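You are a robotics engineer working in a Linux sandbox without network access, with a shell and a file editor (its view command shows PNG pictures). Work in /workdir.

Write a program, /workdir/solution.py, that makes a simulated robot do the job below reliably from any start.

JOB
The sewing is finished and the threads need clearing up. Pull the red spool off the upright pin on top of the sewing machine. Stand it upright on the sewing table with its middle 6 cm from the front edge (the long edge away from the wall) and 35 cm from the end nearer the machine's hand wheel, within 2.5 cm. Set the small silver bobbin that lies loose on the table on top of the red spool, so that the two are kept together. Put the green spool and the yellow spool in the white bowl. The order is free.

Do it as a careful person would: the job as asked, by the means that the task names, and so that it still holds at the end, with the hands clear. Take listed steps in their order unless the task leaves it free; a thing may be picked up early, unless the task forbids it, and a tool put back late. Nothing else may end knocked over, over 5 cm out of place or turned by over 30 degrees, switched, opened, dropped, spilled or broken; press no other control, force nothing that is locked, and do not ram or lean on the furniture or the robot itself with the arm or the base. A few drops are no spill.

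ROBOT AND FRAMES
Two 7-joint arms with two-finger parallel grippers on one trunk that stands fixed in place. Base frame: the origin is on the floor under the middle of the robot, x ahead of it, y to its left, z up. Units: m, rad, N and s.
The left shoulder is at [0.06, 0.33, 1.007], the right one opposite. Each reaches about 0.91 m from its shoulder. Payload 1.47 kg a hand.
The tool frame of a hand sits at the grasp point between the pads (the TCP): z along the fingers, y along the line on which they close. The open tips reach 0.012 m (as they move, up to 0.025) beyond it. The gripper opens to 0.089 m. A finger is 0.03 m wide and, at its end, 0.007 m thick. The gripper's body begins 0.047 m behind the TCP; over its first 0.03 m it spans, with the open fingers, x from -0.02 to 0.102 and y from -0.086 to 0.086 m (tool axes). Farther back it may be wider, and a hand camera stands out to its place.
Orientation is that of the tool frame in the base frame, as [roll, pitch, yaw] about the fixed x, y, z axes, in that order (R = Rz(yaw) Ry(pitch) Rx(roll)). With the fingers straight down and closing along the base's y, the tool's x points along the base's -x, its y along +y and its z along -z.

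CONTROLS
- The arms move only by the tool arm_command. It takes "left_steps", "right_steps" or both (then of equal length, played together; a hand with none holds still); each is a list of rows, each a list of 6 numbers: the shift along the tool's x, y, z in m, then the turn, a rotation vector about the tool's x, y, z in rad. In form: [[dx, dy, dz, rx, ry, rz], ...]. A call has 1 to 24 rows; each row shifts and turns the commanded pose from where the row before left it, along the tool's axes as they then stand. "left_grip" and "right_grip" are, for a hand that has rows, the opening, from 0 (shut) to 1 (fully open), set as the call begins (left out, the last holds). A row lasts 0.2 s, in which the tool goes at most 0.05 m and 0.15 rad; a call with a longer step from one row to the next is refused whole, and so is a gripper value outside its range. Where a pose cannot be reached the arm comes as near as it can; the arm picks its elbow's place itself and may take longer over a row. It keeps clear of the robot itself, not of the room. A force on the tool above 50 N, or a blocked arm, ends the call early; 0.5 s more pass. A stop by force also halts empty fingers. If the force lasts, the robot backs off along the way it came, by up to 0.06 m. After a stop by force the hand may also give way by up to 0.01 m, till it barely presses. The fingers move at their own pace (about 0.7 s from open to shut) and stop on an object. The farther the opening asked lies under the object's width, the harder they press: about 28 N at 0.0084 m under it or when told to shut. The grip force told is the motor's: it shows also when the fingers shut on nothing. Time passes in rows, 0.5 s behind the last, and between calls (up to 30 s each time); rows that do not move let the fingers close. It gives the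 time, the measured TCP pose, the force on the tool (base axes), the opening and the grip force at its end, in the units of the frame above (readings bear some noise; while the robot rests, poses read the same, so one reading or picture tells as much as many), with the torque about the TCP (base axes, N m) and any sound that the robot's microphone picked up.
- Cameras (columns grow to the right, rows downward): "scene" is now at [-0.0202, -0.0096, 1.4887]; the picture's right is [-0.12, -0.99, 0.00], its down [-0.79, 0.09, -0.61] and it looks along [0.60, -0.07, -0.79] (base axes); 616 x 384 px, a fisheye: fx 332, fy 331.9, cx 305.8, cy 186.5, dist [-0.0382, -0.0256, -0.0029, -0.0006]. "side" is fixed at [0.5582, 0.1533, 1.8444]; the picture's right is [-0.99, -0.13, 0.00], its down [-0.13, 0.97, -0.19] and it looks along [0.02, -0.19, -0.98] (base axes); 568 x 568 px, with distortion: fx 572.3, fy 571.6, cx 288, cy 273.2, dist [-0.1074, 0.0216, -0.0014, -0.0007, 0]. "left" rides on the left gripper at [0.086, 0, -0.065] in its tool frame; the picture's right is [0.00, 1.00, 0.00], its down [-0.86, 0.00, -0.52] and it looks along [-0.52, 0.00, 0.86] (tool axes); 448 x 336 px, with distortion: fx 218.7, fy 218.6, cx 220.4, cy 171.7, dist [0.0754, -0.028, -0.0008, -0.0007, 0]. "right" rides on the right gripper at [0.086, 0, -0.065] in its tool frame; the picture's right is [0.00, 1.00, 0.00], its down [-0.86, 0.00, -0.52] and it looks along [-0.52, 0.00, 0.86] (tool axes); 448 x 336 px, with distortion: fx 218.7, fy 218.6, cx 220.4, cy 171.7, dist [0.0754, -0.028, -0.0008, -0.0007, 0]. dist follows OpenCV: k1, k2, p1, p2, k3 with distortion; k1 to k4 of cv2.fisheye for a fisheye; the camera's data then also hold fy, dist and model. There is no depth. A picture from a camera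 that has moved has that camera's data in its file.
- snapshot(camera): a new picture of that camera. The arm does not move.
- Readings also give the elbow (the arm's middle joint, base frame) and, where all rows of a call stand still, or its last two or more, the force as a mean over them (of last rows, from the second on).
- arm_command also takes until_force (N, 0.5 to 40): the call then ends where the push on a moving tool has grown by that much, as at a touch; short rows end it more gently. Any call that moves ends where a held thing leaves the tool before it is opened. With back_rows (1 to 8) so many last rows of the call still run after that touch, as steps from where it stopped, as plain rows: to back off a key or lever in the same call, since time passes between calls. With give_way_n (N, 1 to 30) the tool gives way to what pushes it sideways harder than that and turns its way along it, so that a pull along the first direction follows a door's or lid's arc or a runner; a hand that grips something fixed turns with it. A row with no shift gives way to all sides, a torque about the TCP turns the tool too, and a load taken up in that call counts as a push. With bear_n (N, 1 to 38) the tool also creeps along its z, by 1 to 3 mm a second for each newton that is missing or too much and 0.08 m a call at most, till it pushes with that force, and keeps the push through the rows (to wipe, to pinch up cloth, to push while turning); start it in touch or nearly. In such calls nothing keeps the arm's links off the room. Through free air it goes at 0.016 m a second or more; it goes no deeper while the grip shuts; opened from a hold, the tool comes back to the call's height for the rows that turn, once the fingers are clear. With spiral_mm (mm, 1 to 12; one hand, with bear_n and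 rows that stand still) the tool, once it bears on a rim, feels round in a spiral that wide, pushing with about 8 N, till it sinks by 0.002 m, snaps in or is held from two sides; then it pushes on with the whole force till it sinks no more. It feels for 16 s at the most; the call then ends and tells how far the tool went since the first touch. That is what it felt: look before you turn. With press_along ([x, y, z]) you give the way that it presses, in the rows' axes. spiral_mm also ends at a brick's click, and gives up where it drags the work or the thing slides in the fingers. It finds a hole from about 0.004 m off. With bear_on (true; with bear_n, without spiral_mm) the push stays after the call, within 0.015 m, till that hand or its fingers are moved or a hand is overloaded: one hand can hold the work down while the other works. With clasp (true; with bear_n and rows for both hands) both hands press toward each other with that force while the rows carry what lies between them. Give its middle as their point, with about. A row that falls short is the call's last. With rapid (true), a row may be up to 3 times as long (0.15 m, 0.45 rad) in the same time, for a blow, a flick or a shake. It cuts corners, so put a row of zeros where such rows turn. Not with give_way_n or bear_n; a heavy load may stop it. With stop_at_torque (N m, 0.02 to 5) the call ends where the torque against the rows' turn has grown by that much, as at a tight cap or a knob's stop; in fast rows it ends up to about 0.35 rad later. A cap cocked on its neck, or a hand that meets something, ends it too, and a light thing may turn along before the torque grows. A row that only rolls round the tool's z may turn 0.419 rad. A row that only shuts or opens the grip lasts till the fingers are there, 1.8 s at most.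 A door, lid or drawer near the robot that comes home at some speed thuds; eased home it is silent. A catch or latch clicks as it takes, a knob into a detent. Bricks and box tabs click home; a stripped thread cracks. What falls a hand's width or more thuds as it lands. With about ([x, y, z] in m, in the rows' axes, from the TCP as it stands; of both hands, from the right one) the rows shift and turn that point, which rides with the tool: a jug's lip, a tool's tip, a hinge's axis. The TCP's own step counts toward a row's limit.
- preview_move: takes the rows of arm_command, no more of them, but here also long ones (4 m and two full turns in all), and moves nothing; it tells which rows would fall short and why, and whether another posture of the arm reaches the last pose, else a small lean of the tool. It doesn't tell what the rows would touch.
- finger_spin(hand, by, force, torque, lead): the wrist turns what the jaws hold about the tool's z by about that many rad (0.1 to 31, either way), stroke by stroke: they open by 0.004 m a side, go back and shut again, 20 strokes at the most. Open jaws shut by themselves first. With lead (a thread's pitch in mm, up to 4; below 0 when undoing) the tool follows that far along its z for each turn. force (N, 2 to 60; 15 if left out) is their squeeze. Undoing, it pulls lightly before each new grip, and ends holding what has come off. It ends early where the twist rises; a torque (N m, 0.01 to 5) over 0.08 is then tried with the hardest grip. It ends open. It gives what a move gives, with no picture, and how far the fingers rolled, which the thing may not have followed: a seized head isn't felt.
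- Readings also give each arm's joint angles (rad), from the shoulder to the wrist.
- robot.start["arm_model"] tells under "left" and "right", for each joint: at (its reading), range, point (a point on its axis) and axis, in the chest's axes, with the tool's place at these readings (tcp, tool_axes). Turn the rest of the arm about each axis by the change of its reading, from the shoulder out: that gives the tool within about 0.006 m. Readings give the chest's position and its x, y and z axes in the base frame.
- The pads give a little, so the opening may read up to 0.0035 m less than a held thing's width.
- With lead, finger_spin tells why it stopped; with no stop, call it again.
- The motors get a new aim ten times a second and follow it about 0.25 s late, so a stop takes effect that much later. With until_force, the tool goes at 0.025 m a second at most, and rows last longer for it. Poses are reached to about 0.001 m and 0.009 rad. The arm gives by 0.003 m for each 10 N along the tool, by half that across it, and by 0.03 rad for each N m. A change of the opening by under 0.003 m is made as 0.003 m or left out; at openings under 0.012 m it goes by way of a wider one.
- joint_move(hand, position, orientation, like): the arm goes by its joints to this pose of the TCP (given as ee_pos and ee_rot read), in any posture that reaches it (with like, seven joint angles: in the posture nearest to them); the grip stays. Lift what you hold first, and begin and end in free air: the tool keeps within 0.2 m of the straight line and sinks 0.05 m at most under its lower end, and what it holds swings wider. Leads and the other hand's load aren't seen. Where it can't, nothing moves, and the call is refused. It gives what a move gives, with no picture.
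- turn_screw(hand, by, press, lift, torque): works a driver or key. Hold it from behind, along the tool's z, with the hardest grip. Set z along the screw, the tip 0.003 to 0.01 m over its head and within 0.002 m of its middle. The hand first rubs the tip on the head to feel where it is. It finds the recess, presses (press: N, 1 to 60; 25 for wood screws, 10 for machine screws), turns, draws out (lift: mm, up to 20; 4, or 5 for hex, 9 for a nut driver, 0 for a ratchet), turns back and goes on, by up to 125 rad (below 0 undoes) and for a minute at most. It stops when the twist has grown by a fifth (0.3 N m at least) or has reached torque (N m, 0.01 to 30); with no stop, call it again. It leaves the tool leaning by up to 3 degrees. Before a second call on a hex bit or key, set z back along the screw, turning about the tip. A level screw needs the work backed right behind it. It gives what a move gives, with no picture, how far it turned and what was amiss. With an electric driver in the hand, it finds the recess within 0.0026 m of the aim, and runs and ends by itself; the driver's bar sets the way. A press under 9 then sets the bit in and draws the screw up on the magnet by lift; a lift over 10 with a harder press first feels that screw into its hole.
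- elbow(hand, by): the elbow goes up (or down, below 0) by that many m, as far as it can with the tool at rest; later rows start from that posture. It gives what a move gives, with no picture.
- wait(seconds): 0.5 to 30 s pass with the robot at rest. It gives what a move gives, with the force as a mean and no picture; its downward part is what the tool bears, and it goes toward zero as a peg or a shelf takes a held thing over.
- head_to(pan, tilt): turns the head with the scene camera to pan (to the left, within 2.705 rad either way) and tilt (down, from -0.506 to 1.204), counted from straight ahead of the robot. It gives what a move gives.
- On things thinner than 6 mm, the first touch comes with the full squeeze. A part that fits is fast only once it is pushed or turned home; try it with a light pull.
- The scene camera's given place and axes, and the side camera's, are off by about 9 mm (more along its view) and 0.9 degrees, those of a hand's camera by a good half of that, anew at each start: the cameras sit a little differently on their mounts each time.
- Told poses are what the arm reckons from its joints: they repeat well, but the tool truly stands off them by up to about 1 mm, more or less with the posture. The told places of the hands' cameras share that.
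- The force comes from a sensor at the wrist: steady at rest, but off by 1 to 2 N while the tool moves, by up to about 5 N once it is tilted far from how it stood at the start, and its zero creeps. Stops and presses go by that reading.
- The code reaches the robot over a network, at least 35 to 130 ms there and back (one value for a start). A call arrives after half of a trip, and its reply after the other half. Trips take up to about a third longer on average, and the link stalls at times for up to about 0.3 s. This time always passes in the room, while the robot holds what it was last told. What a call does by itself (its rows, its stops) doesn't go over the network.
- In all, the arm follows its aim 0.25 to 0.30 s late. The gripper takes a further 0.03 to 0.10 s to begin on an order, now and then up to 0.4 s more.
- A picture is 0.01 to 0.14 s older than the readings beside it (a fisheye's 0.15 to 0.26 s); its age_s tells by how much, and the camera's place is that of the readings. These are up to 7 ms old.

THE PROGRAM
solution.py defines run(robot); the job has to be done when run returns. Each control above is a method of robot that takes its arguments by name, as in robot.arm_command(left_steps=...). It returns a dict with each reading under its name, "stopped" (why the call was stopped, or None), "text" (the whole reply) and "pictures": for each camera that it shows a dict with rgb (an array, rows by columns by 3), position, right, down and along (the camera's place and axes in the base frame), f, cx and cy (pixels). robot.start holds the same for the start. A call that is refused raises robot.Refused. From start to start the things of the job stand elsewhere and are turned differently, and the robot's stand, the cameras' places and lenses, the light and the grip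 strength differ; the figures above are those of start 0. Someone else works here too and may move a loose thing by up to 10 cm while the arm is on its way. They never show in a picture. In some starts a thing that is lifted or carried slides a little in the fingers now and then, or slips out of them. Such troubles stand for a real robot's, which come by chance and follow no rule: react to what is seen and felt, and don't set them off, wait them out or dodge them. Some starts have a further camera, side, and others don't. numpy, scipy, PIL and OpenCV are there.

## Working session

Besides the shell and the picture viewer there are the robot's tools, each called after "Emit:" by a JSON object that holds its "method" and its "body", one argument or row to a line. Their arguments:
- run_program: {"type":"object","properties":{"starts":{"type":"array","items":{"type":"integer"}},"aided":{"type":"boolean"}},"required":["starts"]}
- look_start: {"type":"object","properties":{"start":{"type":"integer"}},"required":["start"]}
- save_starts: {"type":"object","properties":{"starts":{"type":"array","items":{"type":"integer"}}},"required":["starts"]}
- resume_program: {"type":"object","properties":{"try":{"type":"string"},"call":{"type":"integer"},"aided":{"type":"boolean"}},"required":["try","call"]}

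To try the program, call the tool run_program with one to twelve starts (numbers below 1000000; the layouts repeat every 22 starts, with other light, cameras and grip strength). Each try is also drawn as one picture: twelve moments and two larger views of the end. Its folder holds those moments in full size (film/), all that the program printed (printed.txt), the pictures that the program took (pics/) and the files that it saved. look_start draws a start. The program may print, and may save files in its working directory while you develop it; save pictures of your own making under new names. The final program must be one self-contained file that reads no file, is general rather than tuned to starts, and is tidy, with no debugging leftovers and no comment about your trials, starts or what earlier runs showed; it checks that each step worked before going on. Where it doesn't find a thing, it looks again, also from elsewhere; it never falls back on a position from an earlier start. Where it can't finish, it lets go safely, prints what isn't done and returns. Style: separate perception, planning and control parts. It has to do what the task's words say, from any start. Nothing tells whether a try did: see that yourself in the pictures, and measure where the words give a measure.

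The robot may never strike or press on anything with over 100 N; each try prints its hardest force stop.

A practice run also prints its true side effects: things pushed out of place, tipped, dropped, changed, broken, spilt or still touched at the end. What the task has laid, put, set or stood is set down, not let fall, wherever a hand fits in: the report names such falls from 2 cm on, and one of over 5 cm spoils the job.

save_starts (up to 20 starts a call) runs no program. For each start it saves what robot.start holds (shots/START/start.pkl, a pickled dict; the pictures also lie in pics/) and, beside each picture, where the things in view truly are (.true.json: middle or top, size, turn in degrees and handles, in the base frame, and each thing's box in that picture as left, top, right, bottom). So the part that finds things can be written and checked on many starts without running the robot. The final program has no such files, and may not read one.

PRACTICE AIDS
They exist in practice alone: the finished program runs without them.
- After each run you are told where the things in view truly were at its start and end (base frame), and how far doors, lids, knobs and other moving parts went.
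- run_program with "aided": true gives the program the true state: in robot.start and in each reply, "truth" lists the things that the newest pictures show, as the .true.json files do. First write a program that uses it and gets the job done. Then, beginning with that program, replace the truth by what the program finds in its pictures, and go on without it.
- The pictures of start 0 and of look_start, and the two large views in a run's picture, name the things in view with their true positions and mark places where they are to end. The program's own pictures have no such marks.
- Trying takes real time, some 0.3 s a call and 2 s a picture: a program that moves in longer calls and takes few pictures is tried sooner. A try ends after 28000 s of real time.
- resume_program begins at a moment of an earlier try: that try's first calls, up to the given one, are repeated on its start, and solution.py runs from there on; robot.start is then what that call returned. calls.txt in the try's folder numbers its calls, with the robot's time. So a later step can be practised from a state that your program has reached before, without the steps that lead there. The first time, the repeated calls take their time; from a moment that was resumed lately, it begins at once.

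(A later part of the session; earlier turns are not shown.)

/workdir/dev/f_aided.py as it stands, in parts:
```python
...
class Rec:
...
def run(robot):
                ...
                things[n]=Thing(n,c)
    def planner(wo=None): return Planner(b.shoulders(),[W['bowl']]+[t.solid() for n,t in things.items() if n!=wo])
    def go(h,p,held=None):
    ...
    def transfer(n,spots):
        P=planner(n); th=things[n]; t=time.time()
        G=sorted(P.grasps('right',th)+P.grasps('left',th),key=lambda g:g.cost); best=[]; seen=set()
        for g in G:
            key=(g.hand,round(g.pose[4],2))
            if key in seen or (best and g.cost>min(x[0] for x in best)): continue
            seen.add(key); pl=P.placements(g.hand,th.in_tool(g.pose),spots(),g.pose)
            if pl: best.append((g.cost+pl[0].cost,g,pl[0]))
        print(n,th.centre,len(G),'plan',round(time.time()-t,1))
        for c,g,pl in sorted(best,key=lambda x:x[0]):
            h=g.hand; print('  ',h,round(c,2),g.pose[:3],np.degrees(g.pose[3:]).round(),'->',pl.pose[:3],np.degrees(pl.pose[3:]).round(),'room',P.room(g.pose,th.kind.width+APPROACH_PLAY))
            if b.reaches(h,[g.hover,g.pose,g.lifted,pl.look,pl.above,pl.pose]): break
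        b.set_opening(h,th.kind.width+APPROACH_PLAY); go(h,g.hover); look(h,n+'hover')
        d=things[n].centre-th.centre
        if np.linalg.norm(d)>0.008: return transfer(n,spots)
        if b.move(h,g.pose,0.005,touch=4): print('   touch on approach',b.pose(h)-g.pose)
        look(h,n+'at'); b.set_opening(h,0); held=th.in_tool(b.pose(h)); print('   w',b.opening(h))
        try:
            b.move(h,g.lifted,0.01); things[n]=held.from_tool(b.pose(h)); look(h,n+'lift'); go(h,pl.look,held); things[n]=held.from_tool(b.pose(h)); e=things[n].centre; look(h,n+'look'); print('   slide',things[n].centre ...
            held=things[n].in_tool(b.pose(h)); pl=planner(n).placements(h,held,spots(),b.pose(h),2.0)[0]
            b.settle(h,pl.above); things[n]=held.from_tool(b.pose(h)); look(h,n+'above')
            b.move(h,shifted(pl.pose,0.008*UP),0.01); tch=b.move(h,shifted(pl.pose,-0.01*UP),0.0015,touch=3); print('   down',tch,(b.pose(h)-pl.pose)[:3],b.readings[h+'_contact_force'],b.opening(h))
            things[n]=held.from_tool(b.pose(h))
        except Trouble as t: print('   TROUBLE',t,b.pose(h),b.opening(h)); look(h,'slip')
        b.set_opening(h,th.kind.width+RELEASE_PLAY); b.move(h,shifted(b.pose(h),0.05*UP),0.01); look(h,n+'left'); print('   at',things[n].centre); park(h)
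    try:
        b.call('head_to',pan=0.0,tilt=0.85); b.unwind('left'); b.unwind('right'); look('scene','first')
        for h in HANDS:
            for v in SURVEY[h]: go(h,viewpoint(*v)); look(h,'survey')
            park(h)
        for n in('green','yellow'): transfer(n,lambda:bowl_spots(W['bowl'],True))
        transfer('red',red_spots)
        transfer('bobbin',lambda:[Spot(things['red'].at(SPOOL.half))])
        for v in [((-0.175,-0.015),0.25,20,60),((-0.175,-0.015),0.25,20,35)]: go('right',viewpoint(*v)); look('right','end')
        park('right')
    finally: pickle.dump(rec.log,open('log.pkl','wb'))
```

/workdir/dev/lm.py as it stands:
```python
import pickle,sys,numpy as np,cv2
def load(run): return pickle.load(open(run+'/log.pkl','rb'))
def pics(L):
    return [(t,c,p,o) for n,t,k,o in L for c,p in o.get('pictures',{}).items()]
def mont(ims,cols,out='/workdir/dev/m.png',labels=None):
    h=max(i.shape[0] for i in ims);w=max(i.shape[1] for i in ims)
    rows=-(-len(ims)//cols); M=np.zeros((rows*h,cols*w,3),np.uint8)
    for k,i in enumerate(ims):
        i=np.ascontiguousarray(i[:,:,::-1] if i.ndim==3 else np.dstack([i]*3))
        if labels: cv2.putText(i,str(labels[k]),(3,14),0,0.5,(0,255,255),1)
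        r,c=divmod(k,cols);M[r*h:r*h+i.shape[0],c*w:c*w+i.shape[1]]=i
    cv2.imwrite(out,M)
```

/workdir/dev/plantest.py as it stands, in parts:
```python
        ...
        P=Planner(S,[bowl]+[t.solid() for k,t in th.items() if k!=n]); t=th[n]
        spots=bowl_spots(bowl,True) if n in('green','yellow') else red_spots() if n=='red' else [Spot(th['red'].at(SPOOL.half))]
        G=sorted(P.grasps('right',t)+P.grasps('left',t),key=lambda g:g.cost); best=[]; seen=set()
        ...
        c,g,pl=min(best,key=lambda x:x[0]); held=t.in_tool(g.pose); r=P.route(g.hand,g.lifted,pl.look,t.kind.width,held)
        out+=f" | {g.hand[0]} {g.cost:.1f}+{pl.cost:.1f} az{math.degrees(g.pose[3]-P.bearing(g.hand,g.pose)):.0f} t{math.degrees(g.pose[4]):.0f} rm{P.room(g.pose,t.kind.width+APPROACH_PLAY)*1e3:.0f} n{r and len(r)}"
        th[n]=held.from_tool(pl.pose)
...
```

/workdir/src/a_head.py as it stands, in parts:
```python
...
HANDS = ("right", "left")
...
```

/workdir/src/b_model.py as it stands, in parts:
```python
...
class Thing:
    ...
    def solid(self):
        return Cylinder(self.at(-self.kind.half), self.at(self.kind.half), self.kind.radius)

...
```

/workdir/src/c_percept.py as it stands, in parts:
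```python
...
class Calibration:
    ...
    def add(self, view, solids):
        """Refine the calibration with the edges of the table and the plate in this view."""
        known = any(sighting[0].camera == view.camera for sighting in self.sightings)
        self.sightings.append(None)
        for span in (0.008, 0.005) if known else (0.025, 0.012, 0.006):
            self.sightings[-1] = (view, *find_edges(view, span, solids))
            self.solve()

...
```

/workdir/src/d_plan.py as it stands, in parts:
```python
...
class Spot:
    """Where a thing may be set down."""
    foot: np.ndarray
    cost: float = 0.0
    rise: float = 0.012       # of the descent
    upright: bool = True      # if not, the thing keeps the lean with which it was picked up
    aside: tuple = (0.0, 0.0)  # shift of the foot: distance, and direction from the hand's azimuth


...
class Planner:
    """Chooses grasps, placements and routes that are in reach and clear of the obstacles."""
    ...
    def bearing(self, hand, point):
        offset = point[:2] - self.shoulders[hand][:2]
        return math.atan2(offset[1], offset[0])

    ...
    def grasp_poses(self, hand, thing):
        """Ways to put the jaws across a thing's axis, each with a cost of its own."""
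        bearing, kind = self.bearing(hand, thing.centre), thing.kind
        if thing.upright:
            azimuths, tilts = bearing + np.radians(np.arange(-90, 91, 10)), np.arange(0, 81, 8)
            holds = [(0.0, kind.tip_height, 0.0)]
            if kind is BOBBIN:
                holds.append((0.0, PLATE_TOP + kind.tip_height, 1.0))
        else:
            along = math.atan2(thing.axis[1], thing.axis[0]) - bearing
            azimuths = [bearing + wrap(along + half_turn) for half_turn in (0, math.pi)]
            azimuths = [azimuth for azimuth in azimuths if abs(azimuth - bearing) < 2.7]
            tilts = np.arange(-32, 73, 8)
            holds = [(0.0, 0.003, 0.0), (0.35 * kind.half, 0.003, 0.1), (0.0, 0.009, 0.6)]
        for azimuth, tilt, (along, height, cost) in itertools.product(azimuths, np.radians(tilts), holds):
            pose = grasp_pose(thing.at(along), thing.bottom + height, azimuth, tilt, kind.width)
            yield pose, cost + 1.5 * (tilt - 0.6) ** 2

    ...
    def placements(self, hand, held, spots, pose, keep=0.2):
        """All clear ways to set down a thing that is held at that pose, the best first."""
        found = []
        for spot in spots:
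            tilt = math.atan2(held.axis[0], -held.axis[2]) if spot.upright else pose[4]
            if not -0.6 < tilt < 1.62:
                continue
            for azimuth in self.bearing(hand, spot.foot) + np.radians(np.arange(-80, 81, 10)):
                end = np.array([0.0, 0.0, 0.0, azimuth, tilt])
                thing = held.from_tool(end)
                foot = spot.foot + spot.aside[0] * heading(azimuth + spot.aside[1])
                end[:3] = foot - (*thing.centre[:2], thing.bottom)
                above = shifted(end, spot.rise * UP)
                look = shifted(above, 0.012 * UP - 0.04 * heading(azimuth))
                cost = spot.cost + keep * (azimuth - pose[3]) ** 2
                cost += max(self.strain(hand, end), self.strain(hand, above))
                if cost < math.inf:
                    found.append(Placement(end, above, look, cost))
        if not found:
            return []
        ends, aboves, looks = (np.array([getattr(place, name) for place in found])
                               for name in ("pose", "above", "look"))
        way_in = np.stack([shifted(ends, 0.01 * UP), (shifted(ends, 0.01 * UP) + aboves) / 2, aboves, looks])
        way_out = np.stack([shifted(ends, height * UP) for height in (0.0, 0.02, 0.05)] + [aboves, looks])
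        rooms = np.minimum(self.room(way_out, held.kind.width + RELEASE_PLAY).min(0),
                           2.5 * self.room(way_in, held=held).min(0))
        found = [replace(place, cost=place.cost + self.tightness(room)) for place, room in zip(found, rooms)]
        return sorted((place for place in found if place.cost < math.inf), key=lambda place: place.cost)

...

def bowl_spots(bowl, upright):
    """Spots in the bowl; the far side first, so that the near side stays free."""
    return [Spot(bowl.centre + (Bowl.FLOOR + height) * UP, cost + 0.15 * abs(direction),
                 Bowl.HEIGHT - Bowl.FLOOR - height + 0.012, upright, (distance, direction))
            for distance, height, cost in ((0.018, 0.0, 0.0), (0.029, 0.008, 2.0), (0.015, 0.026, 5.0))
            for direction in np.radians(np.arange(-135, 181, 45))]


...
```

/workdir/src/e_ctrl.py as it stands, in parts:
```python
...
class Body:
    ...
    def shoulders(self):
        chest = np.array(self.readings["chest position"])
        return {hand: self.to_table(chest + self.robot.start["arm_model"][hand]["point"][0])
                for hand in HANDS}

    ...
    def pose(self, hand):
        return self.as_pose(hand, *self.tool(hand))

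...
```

```bash
cd /workdir && python3 - <<'E'
import re
p='src/d_plan.py'; s=open(p).read()
s=s.replace("""    upright: bool = True      # if not, the thing keeps the lean with which it was picked up
""","""    upright: bool = True      # if not, the thing may also lean or lie
""")
s=s.replace("""        for spot in spots:
            tilt = math.atan2(held.axis[0], -held.axis[2]) if spot.upright else pose[4]
            if not -0.6 < tilt < 1.62:
                continue
            for azimuth in self.bearing(hand, spot.foot) + np.radians(np.arange(-80, 81, 10)):
""","""        erect = math.atan2(held.axis[0], -held.axis[2])
        for spot in spots:
            tilts = [erect] if -0.6 < erect < 1.62 else []
            if not spot.upright:
                tilts += [tilt for tilt in np.radians((8, 24, 40)) if abs(tilt - erect) > 0.2]
            azimuths = self.bearing(hand, spot.foot) + np.radians(np.arange(-75, 76, 15))
            for azimuth, tilt in itertools.product(azimuths, tilts):
""")
s=s.replace("""                cost = spot.cost + keep * (azimuth - pose[3]) ** 2
""","""                cost = spot.cost + keep * (azimuth - pose[3]) ** 2 + 3 * min(abs(tilt - erect), 0.6)
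""")
s=s.replace("""            yield pose, cost + 1.5 * (tilt - 0.6) ** 2""","""            yield pose, cost + 1.5 * (tilt - 0.6) ** 2 + HANDS.index(hand)""")
s=s.replace("""def bowl_spots(bowl, upright):""","def bowl_spots(bowl):").replace("height + 0.012, upright, (distance","height + 0.012, False, (distance")
open(p,'w').write(s)
p='dev/plantest.py'; s=open(p).read()
s=s.replace("bowl_spots(bowl,True)","bowl_spots(bowl)")
s=s.replace("seen.add(key); pl=P.placements(","seen.add(key); pl=(Planner(S,[bowl]) if n=='bobbin' else P).placements(")
s=s.replace("n{r and len(r)}","n{r and len(r)} T{math.degrees(pl.pose[4]):.0f}")
open(p,'w').write(s)
p='dev/f_aided.py'; s=open(p).read()
s=s.replace("bowl_spots(W['bowl'],True)","bowl_spots(W['bowl'])")
s=s.replace("def planner(wo=None): return Planner(b.shoulders(),[W['bowl']]+[t.solid() for n,t in things.items() if n!=wo])","def planner(wo=None,w2=None): return Planner(b.shoulders(),[W['bowl']]+[t.solid() for n,t in things.items() if n not in(wo,w2)])")
s=s.replace("pl=P.placements(g.hand","pl=planner(n,'red' if n=='bobbin' else None).placements(g.hand").replace("pl=planner(n).placements(h","pl=planner(n,'red' if n=='bobbin' else None).placements(h")
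open(p,'w').write(s)
E
cd dev; (python3 plantest.py $(seq 0 10) > /tmp/a.txt &  python3 plantest.py $(seq 11 21) > /tmp/b.txt; wait); cat /tmp/a.txt /tmp/b.txt
```

```text
0: | r 0.0+0.8 az-0 t40 rm49 n4 T40 | r 0.0+1.6 az0 t24 rm54 n3 T24 | r 1.4+0.0 az0 t48 rm7 n3 T48 | r 2.0+0.0 az41 t64 rm11 n2 T64 12s
1: | r 0.0+0.8 az0 t40 rm29 n3 T40 | r 0.0+1.6 az0 t24 rm54 n3 T24 | r 1.4+0.0 az0 t40 rm7 n3 T40 | r 0.0+0.0 az0 t32 rm20 n1 T32 8s
2: | r 0.0+0.9 az-0 t40 rm49 n3 T40 | r 0.0+1.5 az0 t24 rm19 n2 T24 | r 1.4+0.0 az0 t48 rm7 n3 T48 | r 0.2+0.0 az0 t56 rm18 n2 T56 14s
3: | r 0.0+0.9 az0 t40 rm21 n5 T40 | r 0.0+1.8 az-0 t32 rm52 n2 T32 | r 1.4+0.0 az0 t48 rm7 n3 T48 | r 0.4+0.0 az-10 t32 rm15 n2 T32 9s
4: | r 0.0+0.9 az0 t40 rm49 n3 T40 | r 0.5+2.0 az-40 t24 rm21 n3 T24 | r 1.4+0.0 az0 t48 rm7 n3 T48 | r 0.0+0.0 az-0 t32 rm20 n2 T32 12s
5: | r 0.0+0.8 az0 t40 rm49 n2 T40 | r 0.3+2.6 az20 t56 rm18 n4 T40 | r 1.6+0.0 az0 t56 rm7 n3 T56 | r 0.0+0.1 az0 t32 rm20 n2 T32 10s
6: | r 0.0+0.8 az0 t40 rm35 n2 T40 | r 1.1+1.6 az-20 t24 rm14 n4 T24 | r 1.6+0.0 az-0 t56 rm7 n3 T56 | r 0.0+0.1 az0 t32 rm20 n2 T32 8s
7: | r 0.0+0.8 az0 t40 rm29 n3 T40 | r 0.0+1.5 az0 t24 rm54 n4 T24 | r 1.4+0.0 az0 t48 rm7 n3 T48 | r 1.1+0.2 az50 t16 rm18 n2 T16 8s
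8: | r 0.0+0.8 az0 t40 rm49 n4 T40 | r 1.2+2.7 az0 t56 rm9 n4 T40 | r 2.3+0.0 az0 t64 rm7 n3 T64 | r 0.0+0.0 az0 t32 rm20 n3 T32 5s
9: | r 0.0+0.9 az-0 t40 rm49 n4 T40 | r 0.0+1.8 az0 t32 rm19 n3 T32 | r 1.6+0.0 az0 t56 rm7 n3 T56 | r 0.0+0.0 az0 t32 rm20 n1 T32 11s
10: | r 0.3+0.9 az-20 t40 rm17 n3 T40 | r 0.0+1.6 az0 t24 rm54 n3 T24 | r 1.4+0.0 az0 t48 rm7 n3 T48 | r 0.0+0.0 az-0 t32 rm19 n1 T32 8s
11: | r 0.1+1.0 az0 t48 rm44 n3 T48 | r 0.0+2.0 az-10 t32 rm22 n4 T32 | r 1.4+0.0 az0 t48 rm7 n3 T48 | r 0.0+0.1 az-0 t32 rm20 n2 T32 10s
12: | r 0.8+0.8 az0 t40 rm12 n3 T40 | r 0.0+1.5 az0 t24 rm27 n3 T24 | r 1.6+0.0 az-0 t56 rm7 n3 T56 | r 0.0+0.0 az0 t32 rm20 n2 T32 13s
13: | r 0.1+0.9 az0 t48 rm29 n2 T48 | r 0.0+1.5 az0 t24 rm54 n3 T24 | r 1.8+0.4 az-0 t64 rm7 n2 T64 | r 0.0+0.4 az-0 t40 rm20 n1 T40 9s
14: | r 0.0+0.8 az0 t40 rm49 n2 T40 | r 0.0+1.5 az0 t24 rm48 n3 T24 | r 1.8+0.6 az-0 t64 rm7 n2 T64 | r 0.2+0.8 az0 t56 rm18 n2 T56 8s
15: | r 0.0+0.9 az-0 t40 rm43 n3 T40 | r 0.0+1.5 az0 t24 rm47 n1 T24 | r 1.4+1.0 az0 t48 rm7 n2 T48 | r 0.2+0.9 az0 t56 rm18 n2 T56 17s
16: | r 1.3+3.2 az30 t64 rm13 n3 T40 | r 0.1+2.1 az-0 t48 rm20 n4 T48 | r 1.4+0.0 az0 t40 rm7 n3 T40 | l 1.8+0.0 az0 t32 rm13 n2 T32 4s
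17: | r 0.1+0.9 az-10 t40 rm18 n3 T40 | r 0.2+2.6 az-0 t56 rm18 n4 T40 | r 1.8+0.1 az-0 t64 rm7 n3 T64 | r 0.0+0.0 az0 t32 rm20 n3 T32 7s
18: | r 0.3+1.8 az-10 t56 rm18 n4 T56 | r 0.0+2.1 az0 t32 rm46 n4 T32 | r 1.8+0.0 az-0 t64 rm7 n3 T64 | r 0.0+0.0 az0 t32 rm20 n2 T32 4s
19: | r 0.1+1.1 az0 t48 rm26 n3 T48 | r 0.0+1.9 az0 t32 rm23 n2 T32 | r 1.6+0.0 az-0 t56 rm7 n3 T56 | r 0.0+0.0 az-0 t32 rm20 n2 T32 11s
20: | r 0.2+1.7 az0 t56 rm26 n3 T56 | r 0.0+1.8 az-0 t32 rm52 n2 T32 | r 1.4+0.0 az0 t48 rm7 n3 T48 | r 0.0+0.0 az-0 t32 rm20 n2 T32 10s
21: | r 0.0+0.8 az10 t40 rm22 n2 T40 | r 0.0+1.5 az-0 t24 rm29 n3 T24 | r 1.4+0.0 az0 t40 rm7 n3 T40 | r 0.0+0.0 az0 t32 rm20 n2 T32 13s
```

```bash
cd /workdir && cat src/a_head.py src/b_model.py src/c_percept.py src/d_plan.py src/e_ctrl.py dev/f_aided.py > solution.py && python3 -c "import solution"
```

```text
(no output)
```

Emit:
{"method": "run_program", "body": {
  "starts": [2,8],
  "aided": true
}}

```text
start 2: the program ran to its end; ended at 221 s after 135 calls; force stops 0; side effects: none; picture: runs/005_start2/film.png
truly, at the start (base frame, m): thread spool middle [0.765, 0.06, 0.991], turned 0.0 degrees; sewing table middle [0.765, 0.17, 0.378], turned -90.0 degrees; bobbin middle [0.734, -0.127, 0.766], turned 134.0 degrees; thread spool middle [0.693, -0.178, 0.783], turned 99.0 degrees; batter bowl middle [0.591, 0.173, 0.794], turned -159.0 degrees; thread spool middle [0.57, -0.28, 0.783], turned 12.0 degrees
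truly, at the end (base frame, m): thread spool middle [0.59, 0.045, 0.783], turned 5.0 degrees; sewing table middle [0.765, 0.17, 0.378], turned -90.0 degrees; bobbin middle [0.59, 0.044, 0.813], turned 151.0 degrees; thread spool middle [0.579, 0.16, 0.802], turned 129.0 degrees; batter bowl middle [0.591, 0.173, 0.794], turned -159.0 degrees; thread spool middle [0.603, 0.185, 0.802], turned 76.0 degrees; cloth patch middle [0.668, 0.528, 0.761], its own corners [[0.587, 0.609, 0.761], [0.588, 0.451, 0.761], [0.745, 0.449, 0.763], [0.744, 0.607, 0.761]], 100% lying open
truly, parts that move: top do key slides from 0 (shut) to 7 (open) mm: -0 at the start, -0 to -0 on the way, -0 at the end; high si key slides from 0 (shut) to 7 (open) mm: -0 at the start, -0 to -0 on the way, -0 at the end; sewing machine wheel turns from 0 (shut) to 360 (open) degrees: 0 at the start, 0 to 0 on the way, 0 at the end; upper right sewing drawer slides from 0 (shut) to 281 (open) mm: 0 at the start, 0 to 0 on the way, 0 at the end; bottom right notions cabinet drawer slides from 0 (shut) to 125 (open) mm: 0 at the start, 0 to 0 on the way, 0 at the end; third right notions cabinet drawer slides from 0 (shut) to 125 (open) mm: 0 at the start, 0 to 0 on the way, 0 at the end; bottom third notions cabinet drawer slides from 0 (shut) to 125 (open) mm: 0 at the start, 0 to 0 on the way, 0 at the end; lower right sewing drawer slides from 0 (shut) to 281 (open) mm: 0 at the start, 0 to 0 on the way, 0 at the end
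1, 0.654, 1.058, -0.747]
   jm None [-0.211, -0.693, -0.068, 2.454, 0.119, 0.876, -0.328] 48.5
green [-0.195 -0.34   0.023] 232 plan 4.5
   right 0.88 [-0.201 -0.341  0.047] [ 6. 40.] -> [-0.165  0.122  0.066] [43. 40.] room 0.049426351867615834
   MOVED greenhover green [0.05  0.026 0.001] 0
green [-0.145 -0.314  0.024] 207 plan 4.7
   right 0.87 [-0.151 -0.315  0.048] [ 8. 40.] -> [-0.165  0.122  0.066] [43. 40.] room 0.050426351867615835
   MOVED greenhover green [ 0.03   0.015 -0.001] 0
green [-0.115 -0.299  0.023] 194 plan 4.4
   right 0.87 [-0.121 -0.3    0.047] [ 9. 40.] -> [-0.165  0.122  0.066] [43. 40.] room 0.02414851773921029
   w 0.0273
   route [array([-0.2  , -0.07 ,  0.061]), array([-0.2  ,  0.07 ,  0.171]), array([-0.194,  0.094,  0.139])] 0.1
   slide [ 0.002 -0.002  0.001]
   down True [-0.  0. -0.] [-0.2, -0.3, 0.6] 0.0273
   at [-0.162  0.125  0.042]
   q [0.34, -0.787, -0.431, 2.447, -0.339, 0.918, 0.077]
   jm None [-0.206, -0.71, -0.023, 2.464, 0.126, 0.878, -0.278] 100.4
yellow [-0.072 -0.238  0.023] 175 plan 8.0
   right 1.67 [-0.074 -0.238  0.047] [14. 24.] -> [-0.188  0.099  0.066] [43. 24.] room 0.018941035994216614
   w 0.0273
   route [array([-0.2  , -0.21 ,  0.062]), array([-0.217,  0.072,  0.139])] 0.2
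   slide [ 0.001 -0.001  0.001]
   down True [ 0. -0. -0.] [-0.1, -0.2, 0.3] 0.0273
   at [-0.186  0.1    0.042]
   q [-0.047, -0.705, -0.148, 2.461, 0.0, 0.869, -0.185]
red [ 0.    -0.     0.231] 121 plan 0.3
   right 1.42 [-0.006 -0.004  0.254] [29. 48.] -> [-0.181 -0.019  0.047] [35. 48.] room 0.006928137388040725
   w 0.0273
   route [array([-0.05 , -0.029,  0.296]), array([-0.12 ,  0.   ,  0.071]), array([-0.214, -0.042,  0.071])] 0.1
   slide [ 0.    -0.     0.001]
   down True [ 0.    -0.     0.001] [-0.3, -0.6, 0.7] 0.0273
   at [-0.175 -0.015  0.023]
   q [0.75, -0.979, -0.649, 2.419, -0.712, 1.103, 0.38]
   jm None [-0.197, -0.712, -0.031, 2.466, 0.122, 0.878, -0.281] 176.7
bobbin [-0.031 -0.187  0.006] 102 plan 0.6
   right 0.23 [-0.04  -0.19   0.028] [17. 56.] -> [-0.182 -0.02   0.075] [35. 56.] room 0.018165861806611144
   w 0.0207
   route [array([-0.16 , -0.14 ,  0.043]), array([-0.215, -0.043,  0.099])] 0.0
   slide [ 0.001 -0.001  0.   ]
   down True [ 0.    -0.     0.001] [0.0, -0.2, 0.6] 0.0207
   at [-0.175 -0.016  0.053]
   q [-0.592, -0.737, 0.257, 2.449, 0.438, 0.948, -0.536]
   q [0.747, -0.354, -0.723, 1.897, 2.868, -1.002, -3.058]
   jm None [-0.202, -0.714, -0.03, 2.466, 0.124, 0.883, -0.283] 220.5

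start 8: the program ran to its end; ended at 195 s after 123 calls; force stops 0; side effects: none; picture: runs/005_start8/film.png
truly, at the start (base frame, m): thread spool middle [0.815, 0.11, 0.991], turned 0.0 degrees; sewing table middle [0.815, 0.22, 0.378], turned -90.0 degrees; bobbin middle [0.586, -0.187, 0.766], turned 115.0 degrees; thread spool middle [0.789, -0.161, 0.783], turned -37.0 degrees; batter bowl middle [0.631, 0.216, 0.794], turned 176.0 degrees; thread spool middle [0.819, -0.062, 0.783], turned 4.0 degrees
truly, at the end (base frame, m): thread spool middle [0.641, 0.095, 0.783], turned 6.0 degrees; sewing table middle [0.815, 0.22, 0.378], turned -90.0 degrees; bobbin middle [0.641, 0.095, 0.813], turned 136.0 degrees; thread spool middle [0.642, 0.228, 0.803], turned -6.0 degrees; batter bowl middle [0.631, 0.216, 0.794], turned 176.0 degrees; thread spool middle [0.617, 0.203, 0.805], turned 27.0 degrees
truly, parts that move: sewing machine wheel turns from 0 (shut) to 360 (open) degrees: 0 at the start, 0 to 0 on the way, 0 at the end; upper right sewing drawer slides from 0 (shut) to 281 (open) mm: 0 at the start, 0 to 0 on the way, 0 at the end; bottom right notions cabinet drawer slides from 0 (shut) to 125 (open) mm: 0 at the start, 0 to 0 on the way, 0 at the end; third right notions cabinet drawer slides from 0 (shut) to 125 (open) mm: 0 at the start, 0 to 0 on the way, 0 at the end; bottom third notions cabinet drawer slides from 0 (shut) to 125 (open) mm: 0 at the start, 0 to 0 on the way, 0 at the end; lower right sewing drawer slides from 0 (shut) to 281 (open) mm: 0 at the start, 0 to 0 on the way, 0 at the end; presser foot lever slides from 0 (shut) to 20 (open) mm: 0 at the start, 0 to 0 on the way, 0 at the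 end; needle bar slides from 0 (shut) to 21 (open) mm: 0 at the start, 0 to 0 on the way, 0 at the end
   jm None [-0.229, -0.691, -0.059, 2.449, 0.134, 0.88, -0.339] 4.5
   jm None [-0.202, -0.714, -0.028, 2.468, 0.122, 0.876, -0.283] 7.7
   q [2.285, 0.806, -2.705, 2.424, 0.625, 1.047, -0.674]
   jm None [-0.202, -0.712, -0.026, 2.464, 0.124, 0.88, -0.281] 30.4
   q [-1.038, -0.265, 0.511, 1.906, -2.7, -1.028, 2.487]
   jm None [-0.208, -0.695, -0.073, 2.454, 0.119, 0.874, -0.328] 51.3
green [-0.026 -0.271  0.023] 70 plan 2.1
   right 0.85 [-0.031 -0.272  0.047] [13. 40.] -> [-0.175  0.115  0.066] [44. 40.] room 0.049426351867615834
   w 0.0273
   route [array([-0.16 , -0.14 ,  0.061]), array([-0.2  ,  0.07 ,  0.171]), array([-0.204,  0.087,  0.139])] 0.2
   slide [-0.    -0.     0.001]
   down True [0.    0.    0.002] [-0.5, -0.2, -0.3] 0.0273
   at [-0.173  0.118  0.043]
   q [0.246, -0.773, -0.358, 2.456, -0.264, 0.911, 0.024]
yellow [ 0.004 -0.172  0.023] 17 plan 1.4
   right 3.95 [-0.004 -0.175  0.045] [19. 56.] -> [-0.199  0.092  0.069] [44. 40.] room 0.009439230373857528
   w 0.0273
   route [array([-0.051, -0.192,  0.06 ]), array([-0.16, -0.14,  0.06]), array([-0.2 , -0.07,  0.11]), array([-0.228,  0.064,  0.142])] 0.1
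   slide [ 0.001 -0.     0.001]
   down True [0.    0.    0.003] [-0.1, -0.4, -0.1] 0.0273
   at [-0.198  0.093  0.045]
   q [0.693, -0.953, -0.62, 2.424, -0.668, 1.073, 0.347]
   jm None [-0.202, -0.709, -0.03, 2.461, 0.124, 0.883, -0.281] 120.9
red [0.    0.    0.231] 79 plan 0.2
   right 2.27 [-0.009 -0.005  0.251] [30. 64.] -> [-0.183 -0.021  0.043] [36. 64.] room 0.006659905868332573
   w 0.0273
   route [array([-0.053, -0.03 ,  0.297]), array([-0.16 , -0.07 ,  0.067]), array([-0.216, -0.045,  0.067])] 0.2
   slide [-0.     0.     0.001]
   down True [0.001 0.    0.001] [-0.2, 0.3, 0.2] 0.0273
   at [-0.174 -0.015  0.023]
   q [-0.469, -0.724, 0.169, 2.459, 0.342, 0.916, -0.457]
bobbin [-0.229 -0.297  0.006] 571 plan 0.7
   right 0.03 [-0.233 -0.298  0.031] [15. 32.] -> [-0.177 -0.017  0.077] [36. 32.] room 0.02031776825496187
   w 0.0208
   route [array([-0.2  , -0.28 ,  0.046]), array([-0.2  , -0.14 ,  0.046]), array([-0.209, -0.041,  0.101])] 0.0
   slide [ 0. -0.  0.]
   down True [0.    0.    0.001] [-0.6, 0.0, -0.3] 0.0208
   at [-0.174 -0.015  0.053]
   q [-0.309, -0.709, 0.051, 2.464, 0.216, 0.892, -0.356]
   q [-2.281, 1.066, 2.44, 2.419, -0.822, 1.164, 0.454]
   jm None [-0.209, -0.709, -0.021, 2.463, 0.131, 0.883, -0.281] 195.3
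```

View /workdir/runs/005_start2/film.png

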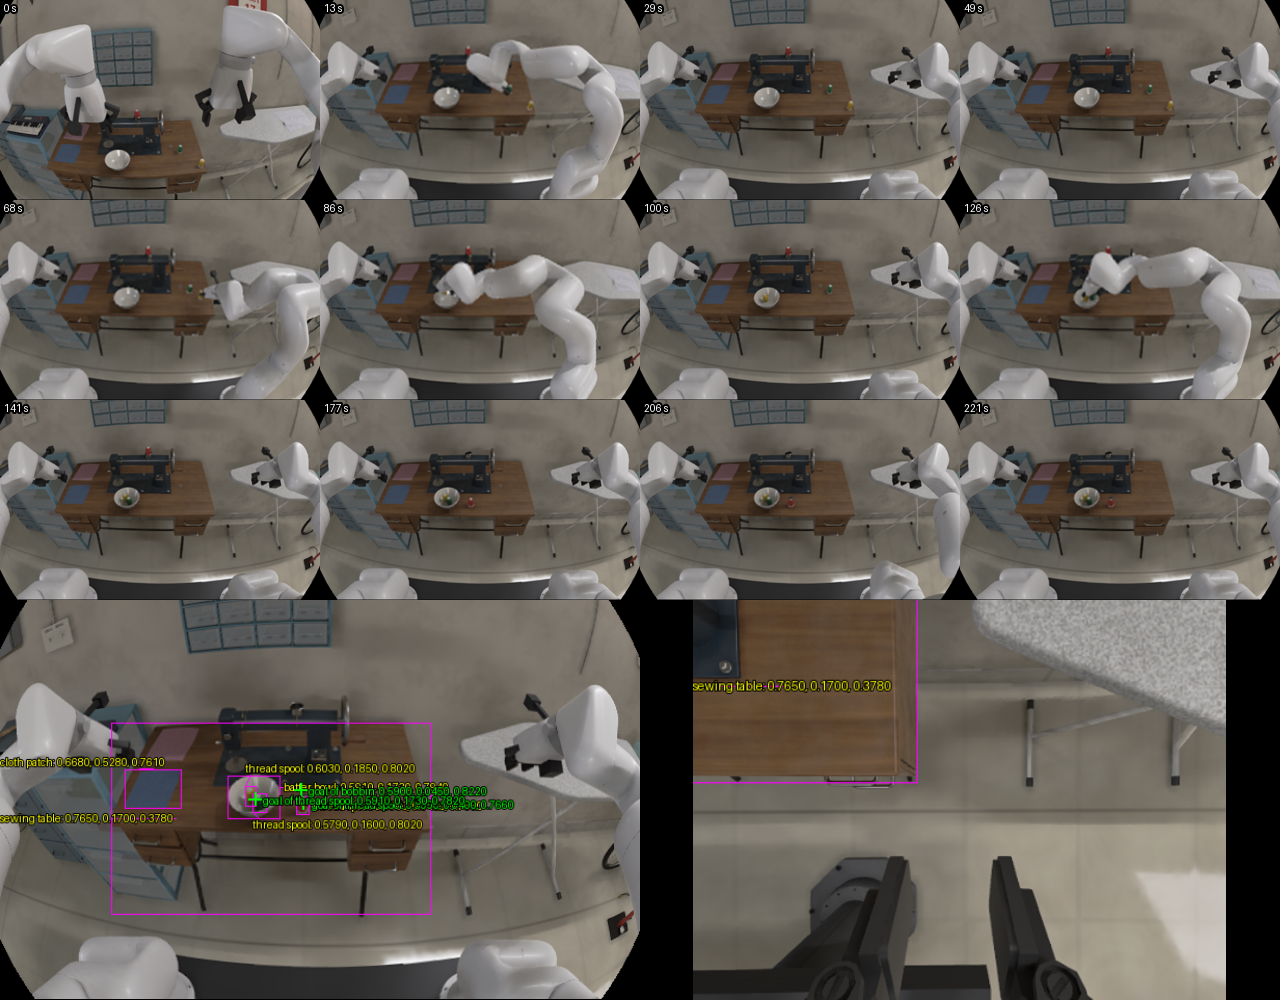

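```bash
cd /workdir/dev && python3 - <<'E'
from lm import *
L=load('../runs/005_start2'); P=pics(L)
print([(t,c) for t,c,p,o in P])
H=[(t,c,p) for t,c,p,o in P if c!='scene']
mont([p['rgb'] for t,c,p in H[:16]],4,labels=[t for t,c,p in H[:16]])
mont([p['rgb'] for t,c,p in H[16:]],5,out='/workdir/dev/m2.png',labels=[t for t,c,p in H[16:]])
E
```

```text
[('first', 'scene'), ('survey', 'right'), ('survey', 'right'), ('survey', 'right'), ('survey', 'right'), ('park', 'scene'), ('survey', 'left'), ('survey', 'left'), ('survey', 'left'), ('survey', 'left'), ('park', 'scene'), ('greenhover', 'right'), ('greenhover', 'right'), ('greenhover', 'right'), ('greenat', 'right'), ('greenlift', 'right'), ('greenlook', 'right'), ('greenabove', 'right'), ('greenleft', 'right'), ('park', 'scene'), ('yellowhover', 'right'), ('yellowat', 'right'), ('yellowlift', 'right'), ('yellowlook', 'right'), ('yellowabove', 'right'), ('yellowleft', 'right'), ('park', 'scene'), ('redhover', 'right'), ('redat', 'right'), ('redlift', 'right'), ('redlook', 'right'), ('redabove', 'right'), ('redleft', 'right'), ('park', 'scene'), ('bobbinhover', 'right'), ('bobbinat', 'right'), ('bobbinlift', 'right'), ('bobbinlook', 'right'), ('bobbinabove', 'right'), ('bobbinleft', 'right'), ('park', 'scene'), ('end', 'right'), ('end', 'right'), ('park', 'scene')]
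```

View /workdir/dev/m.png

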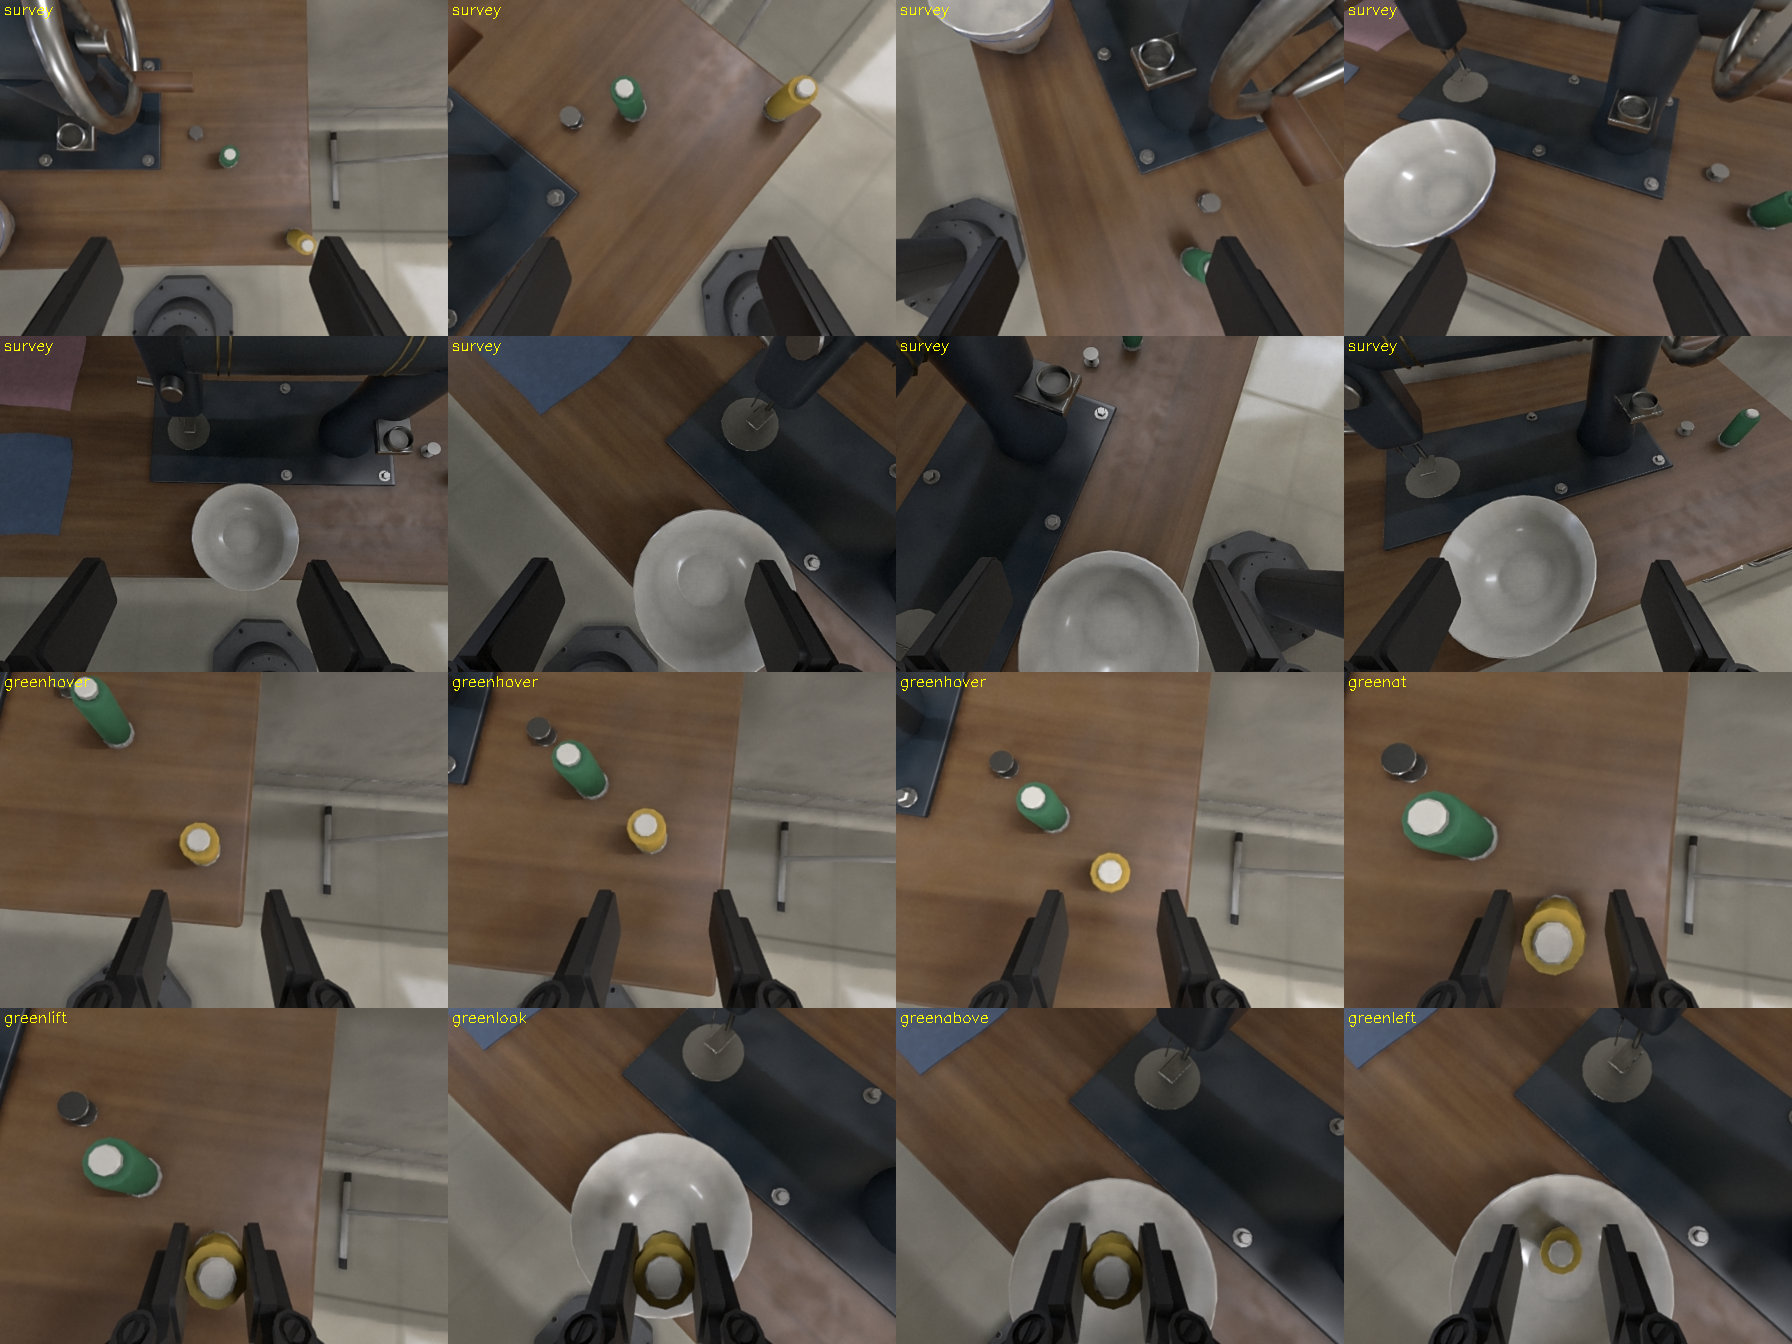

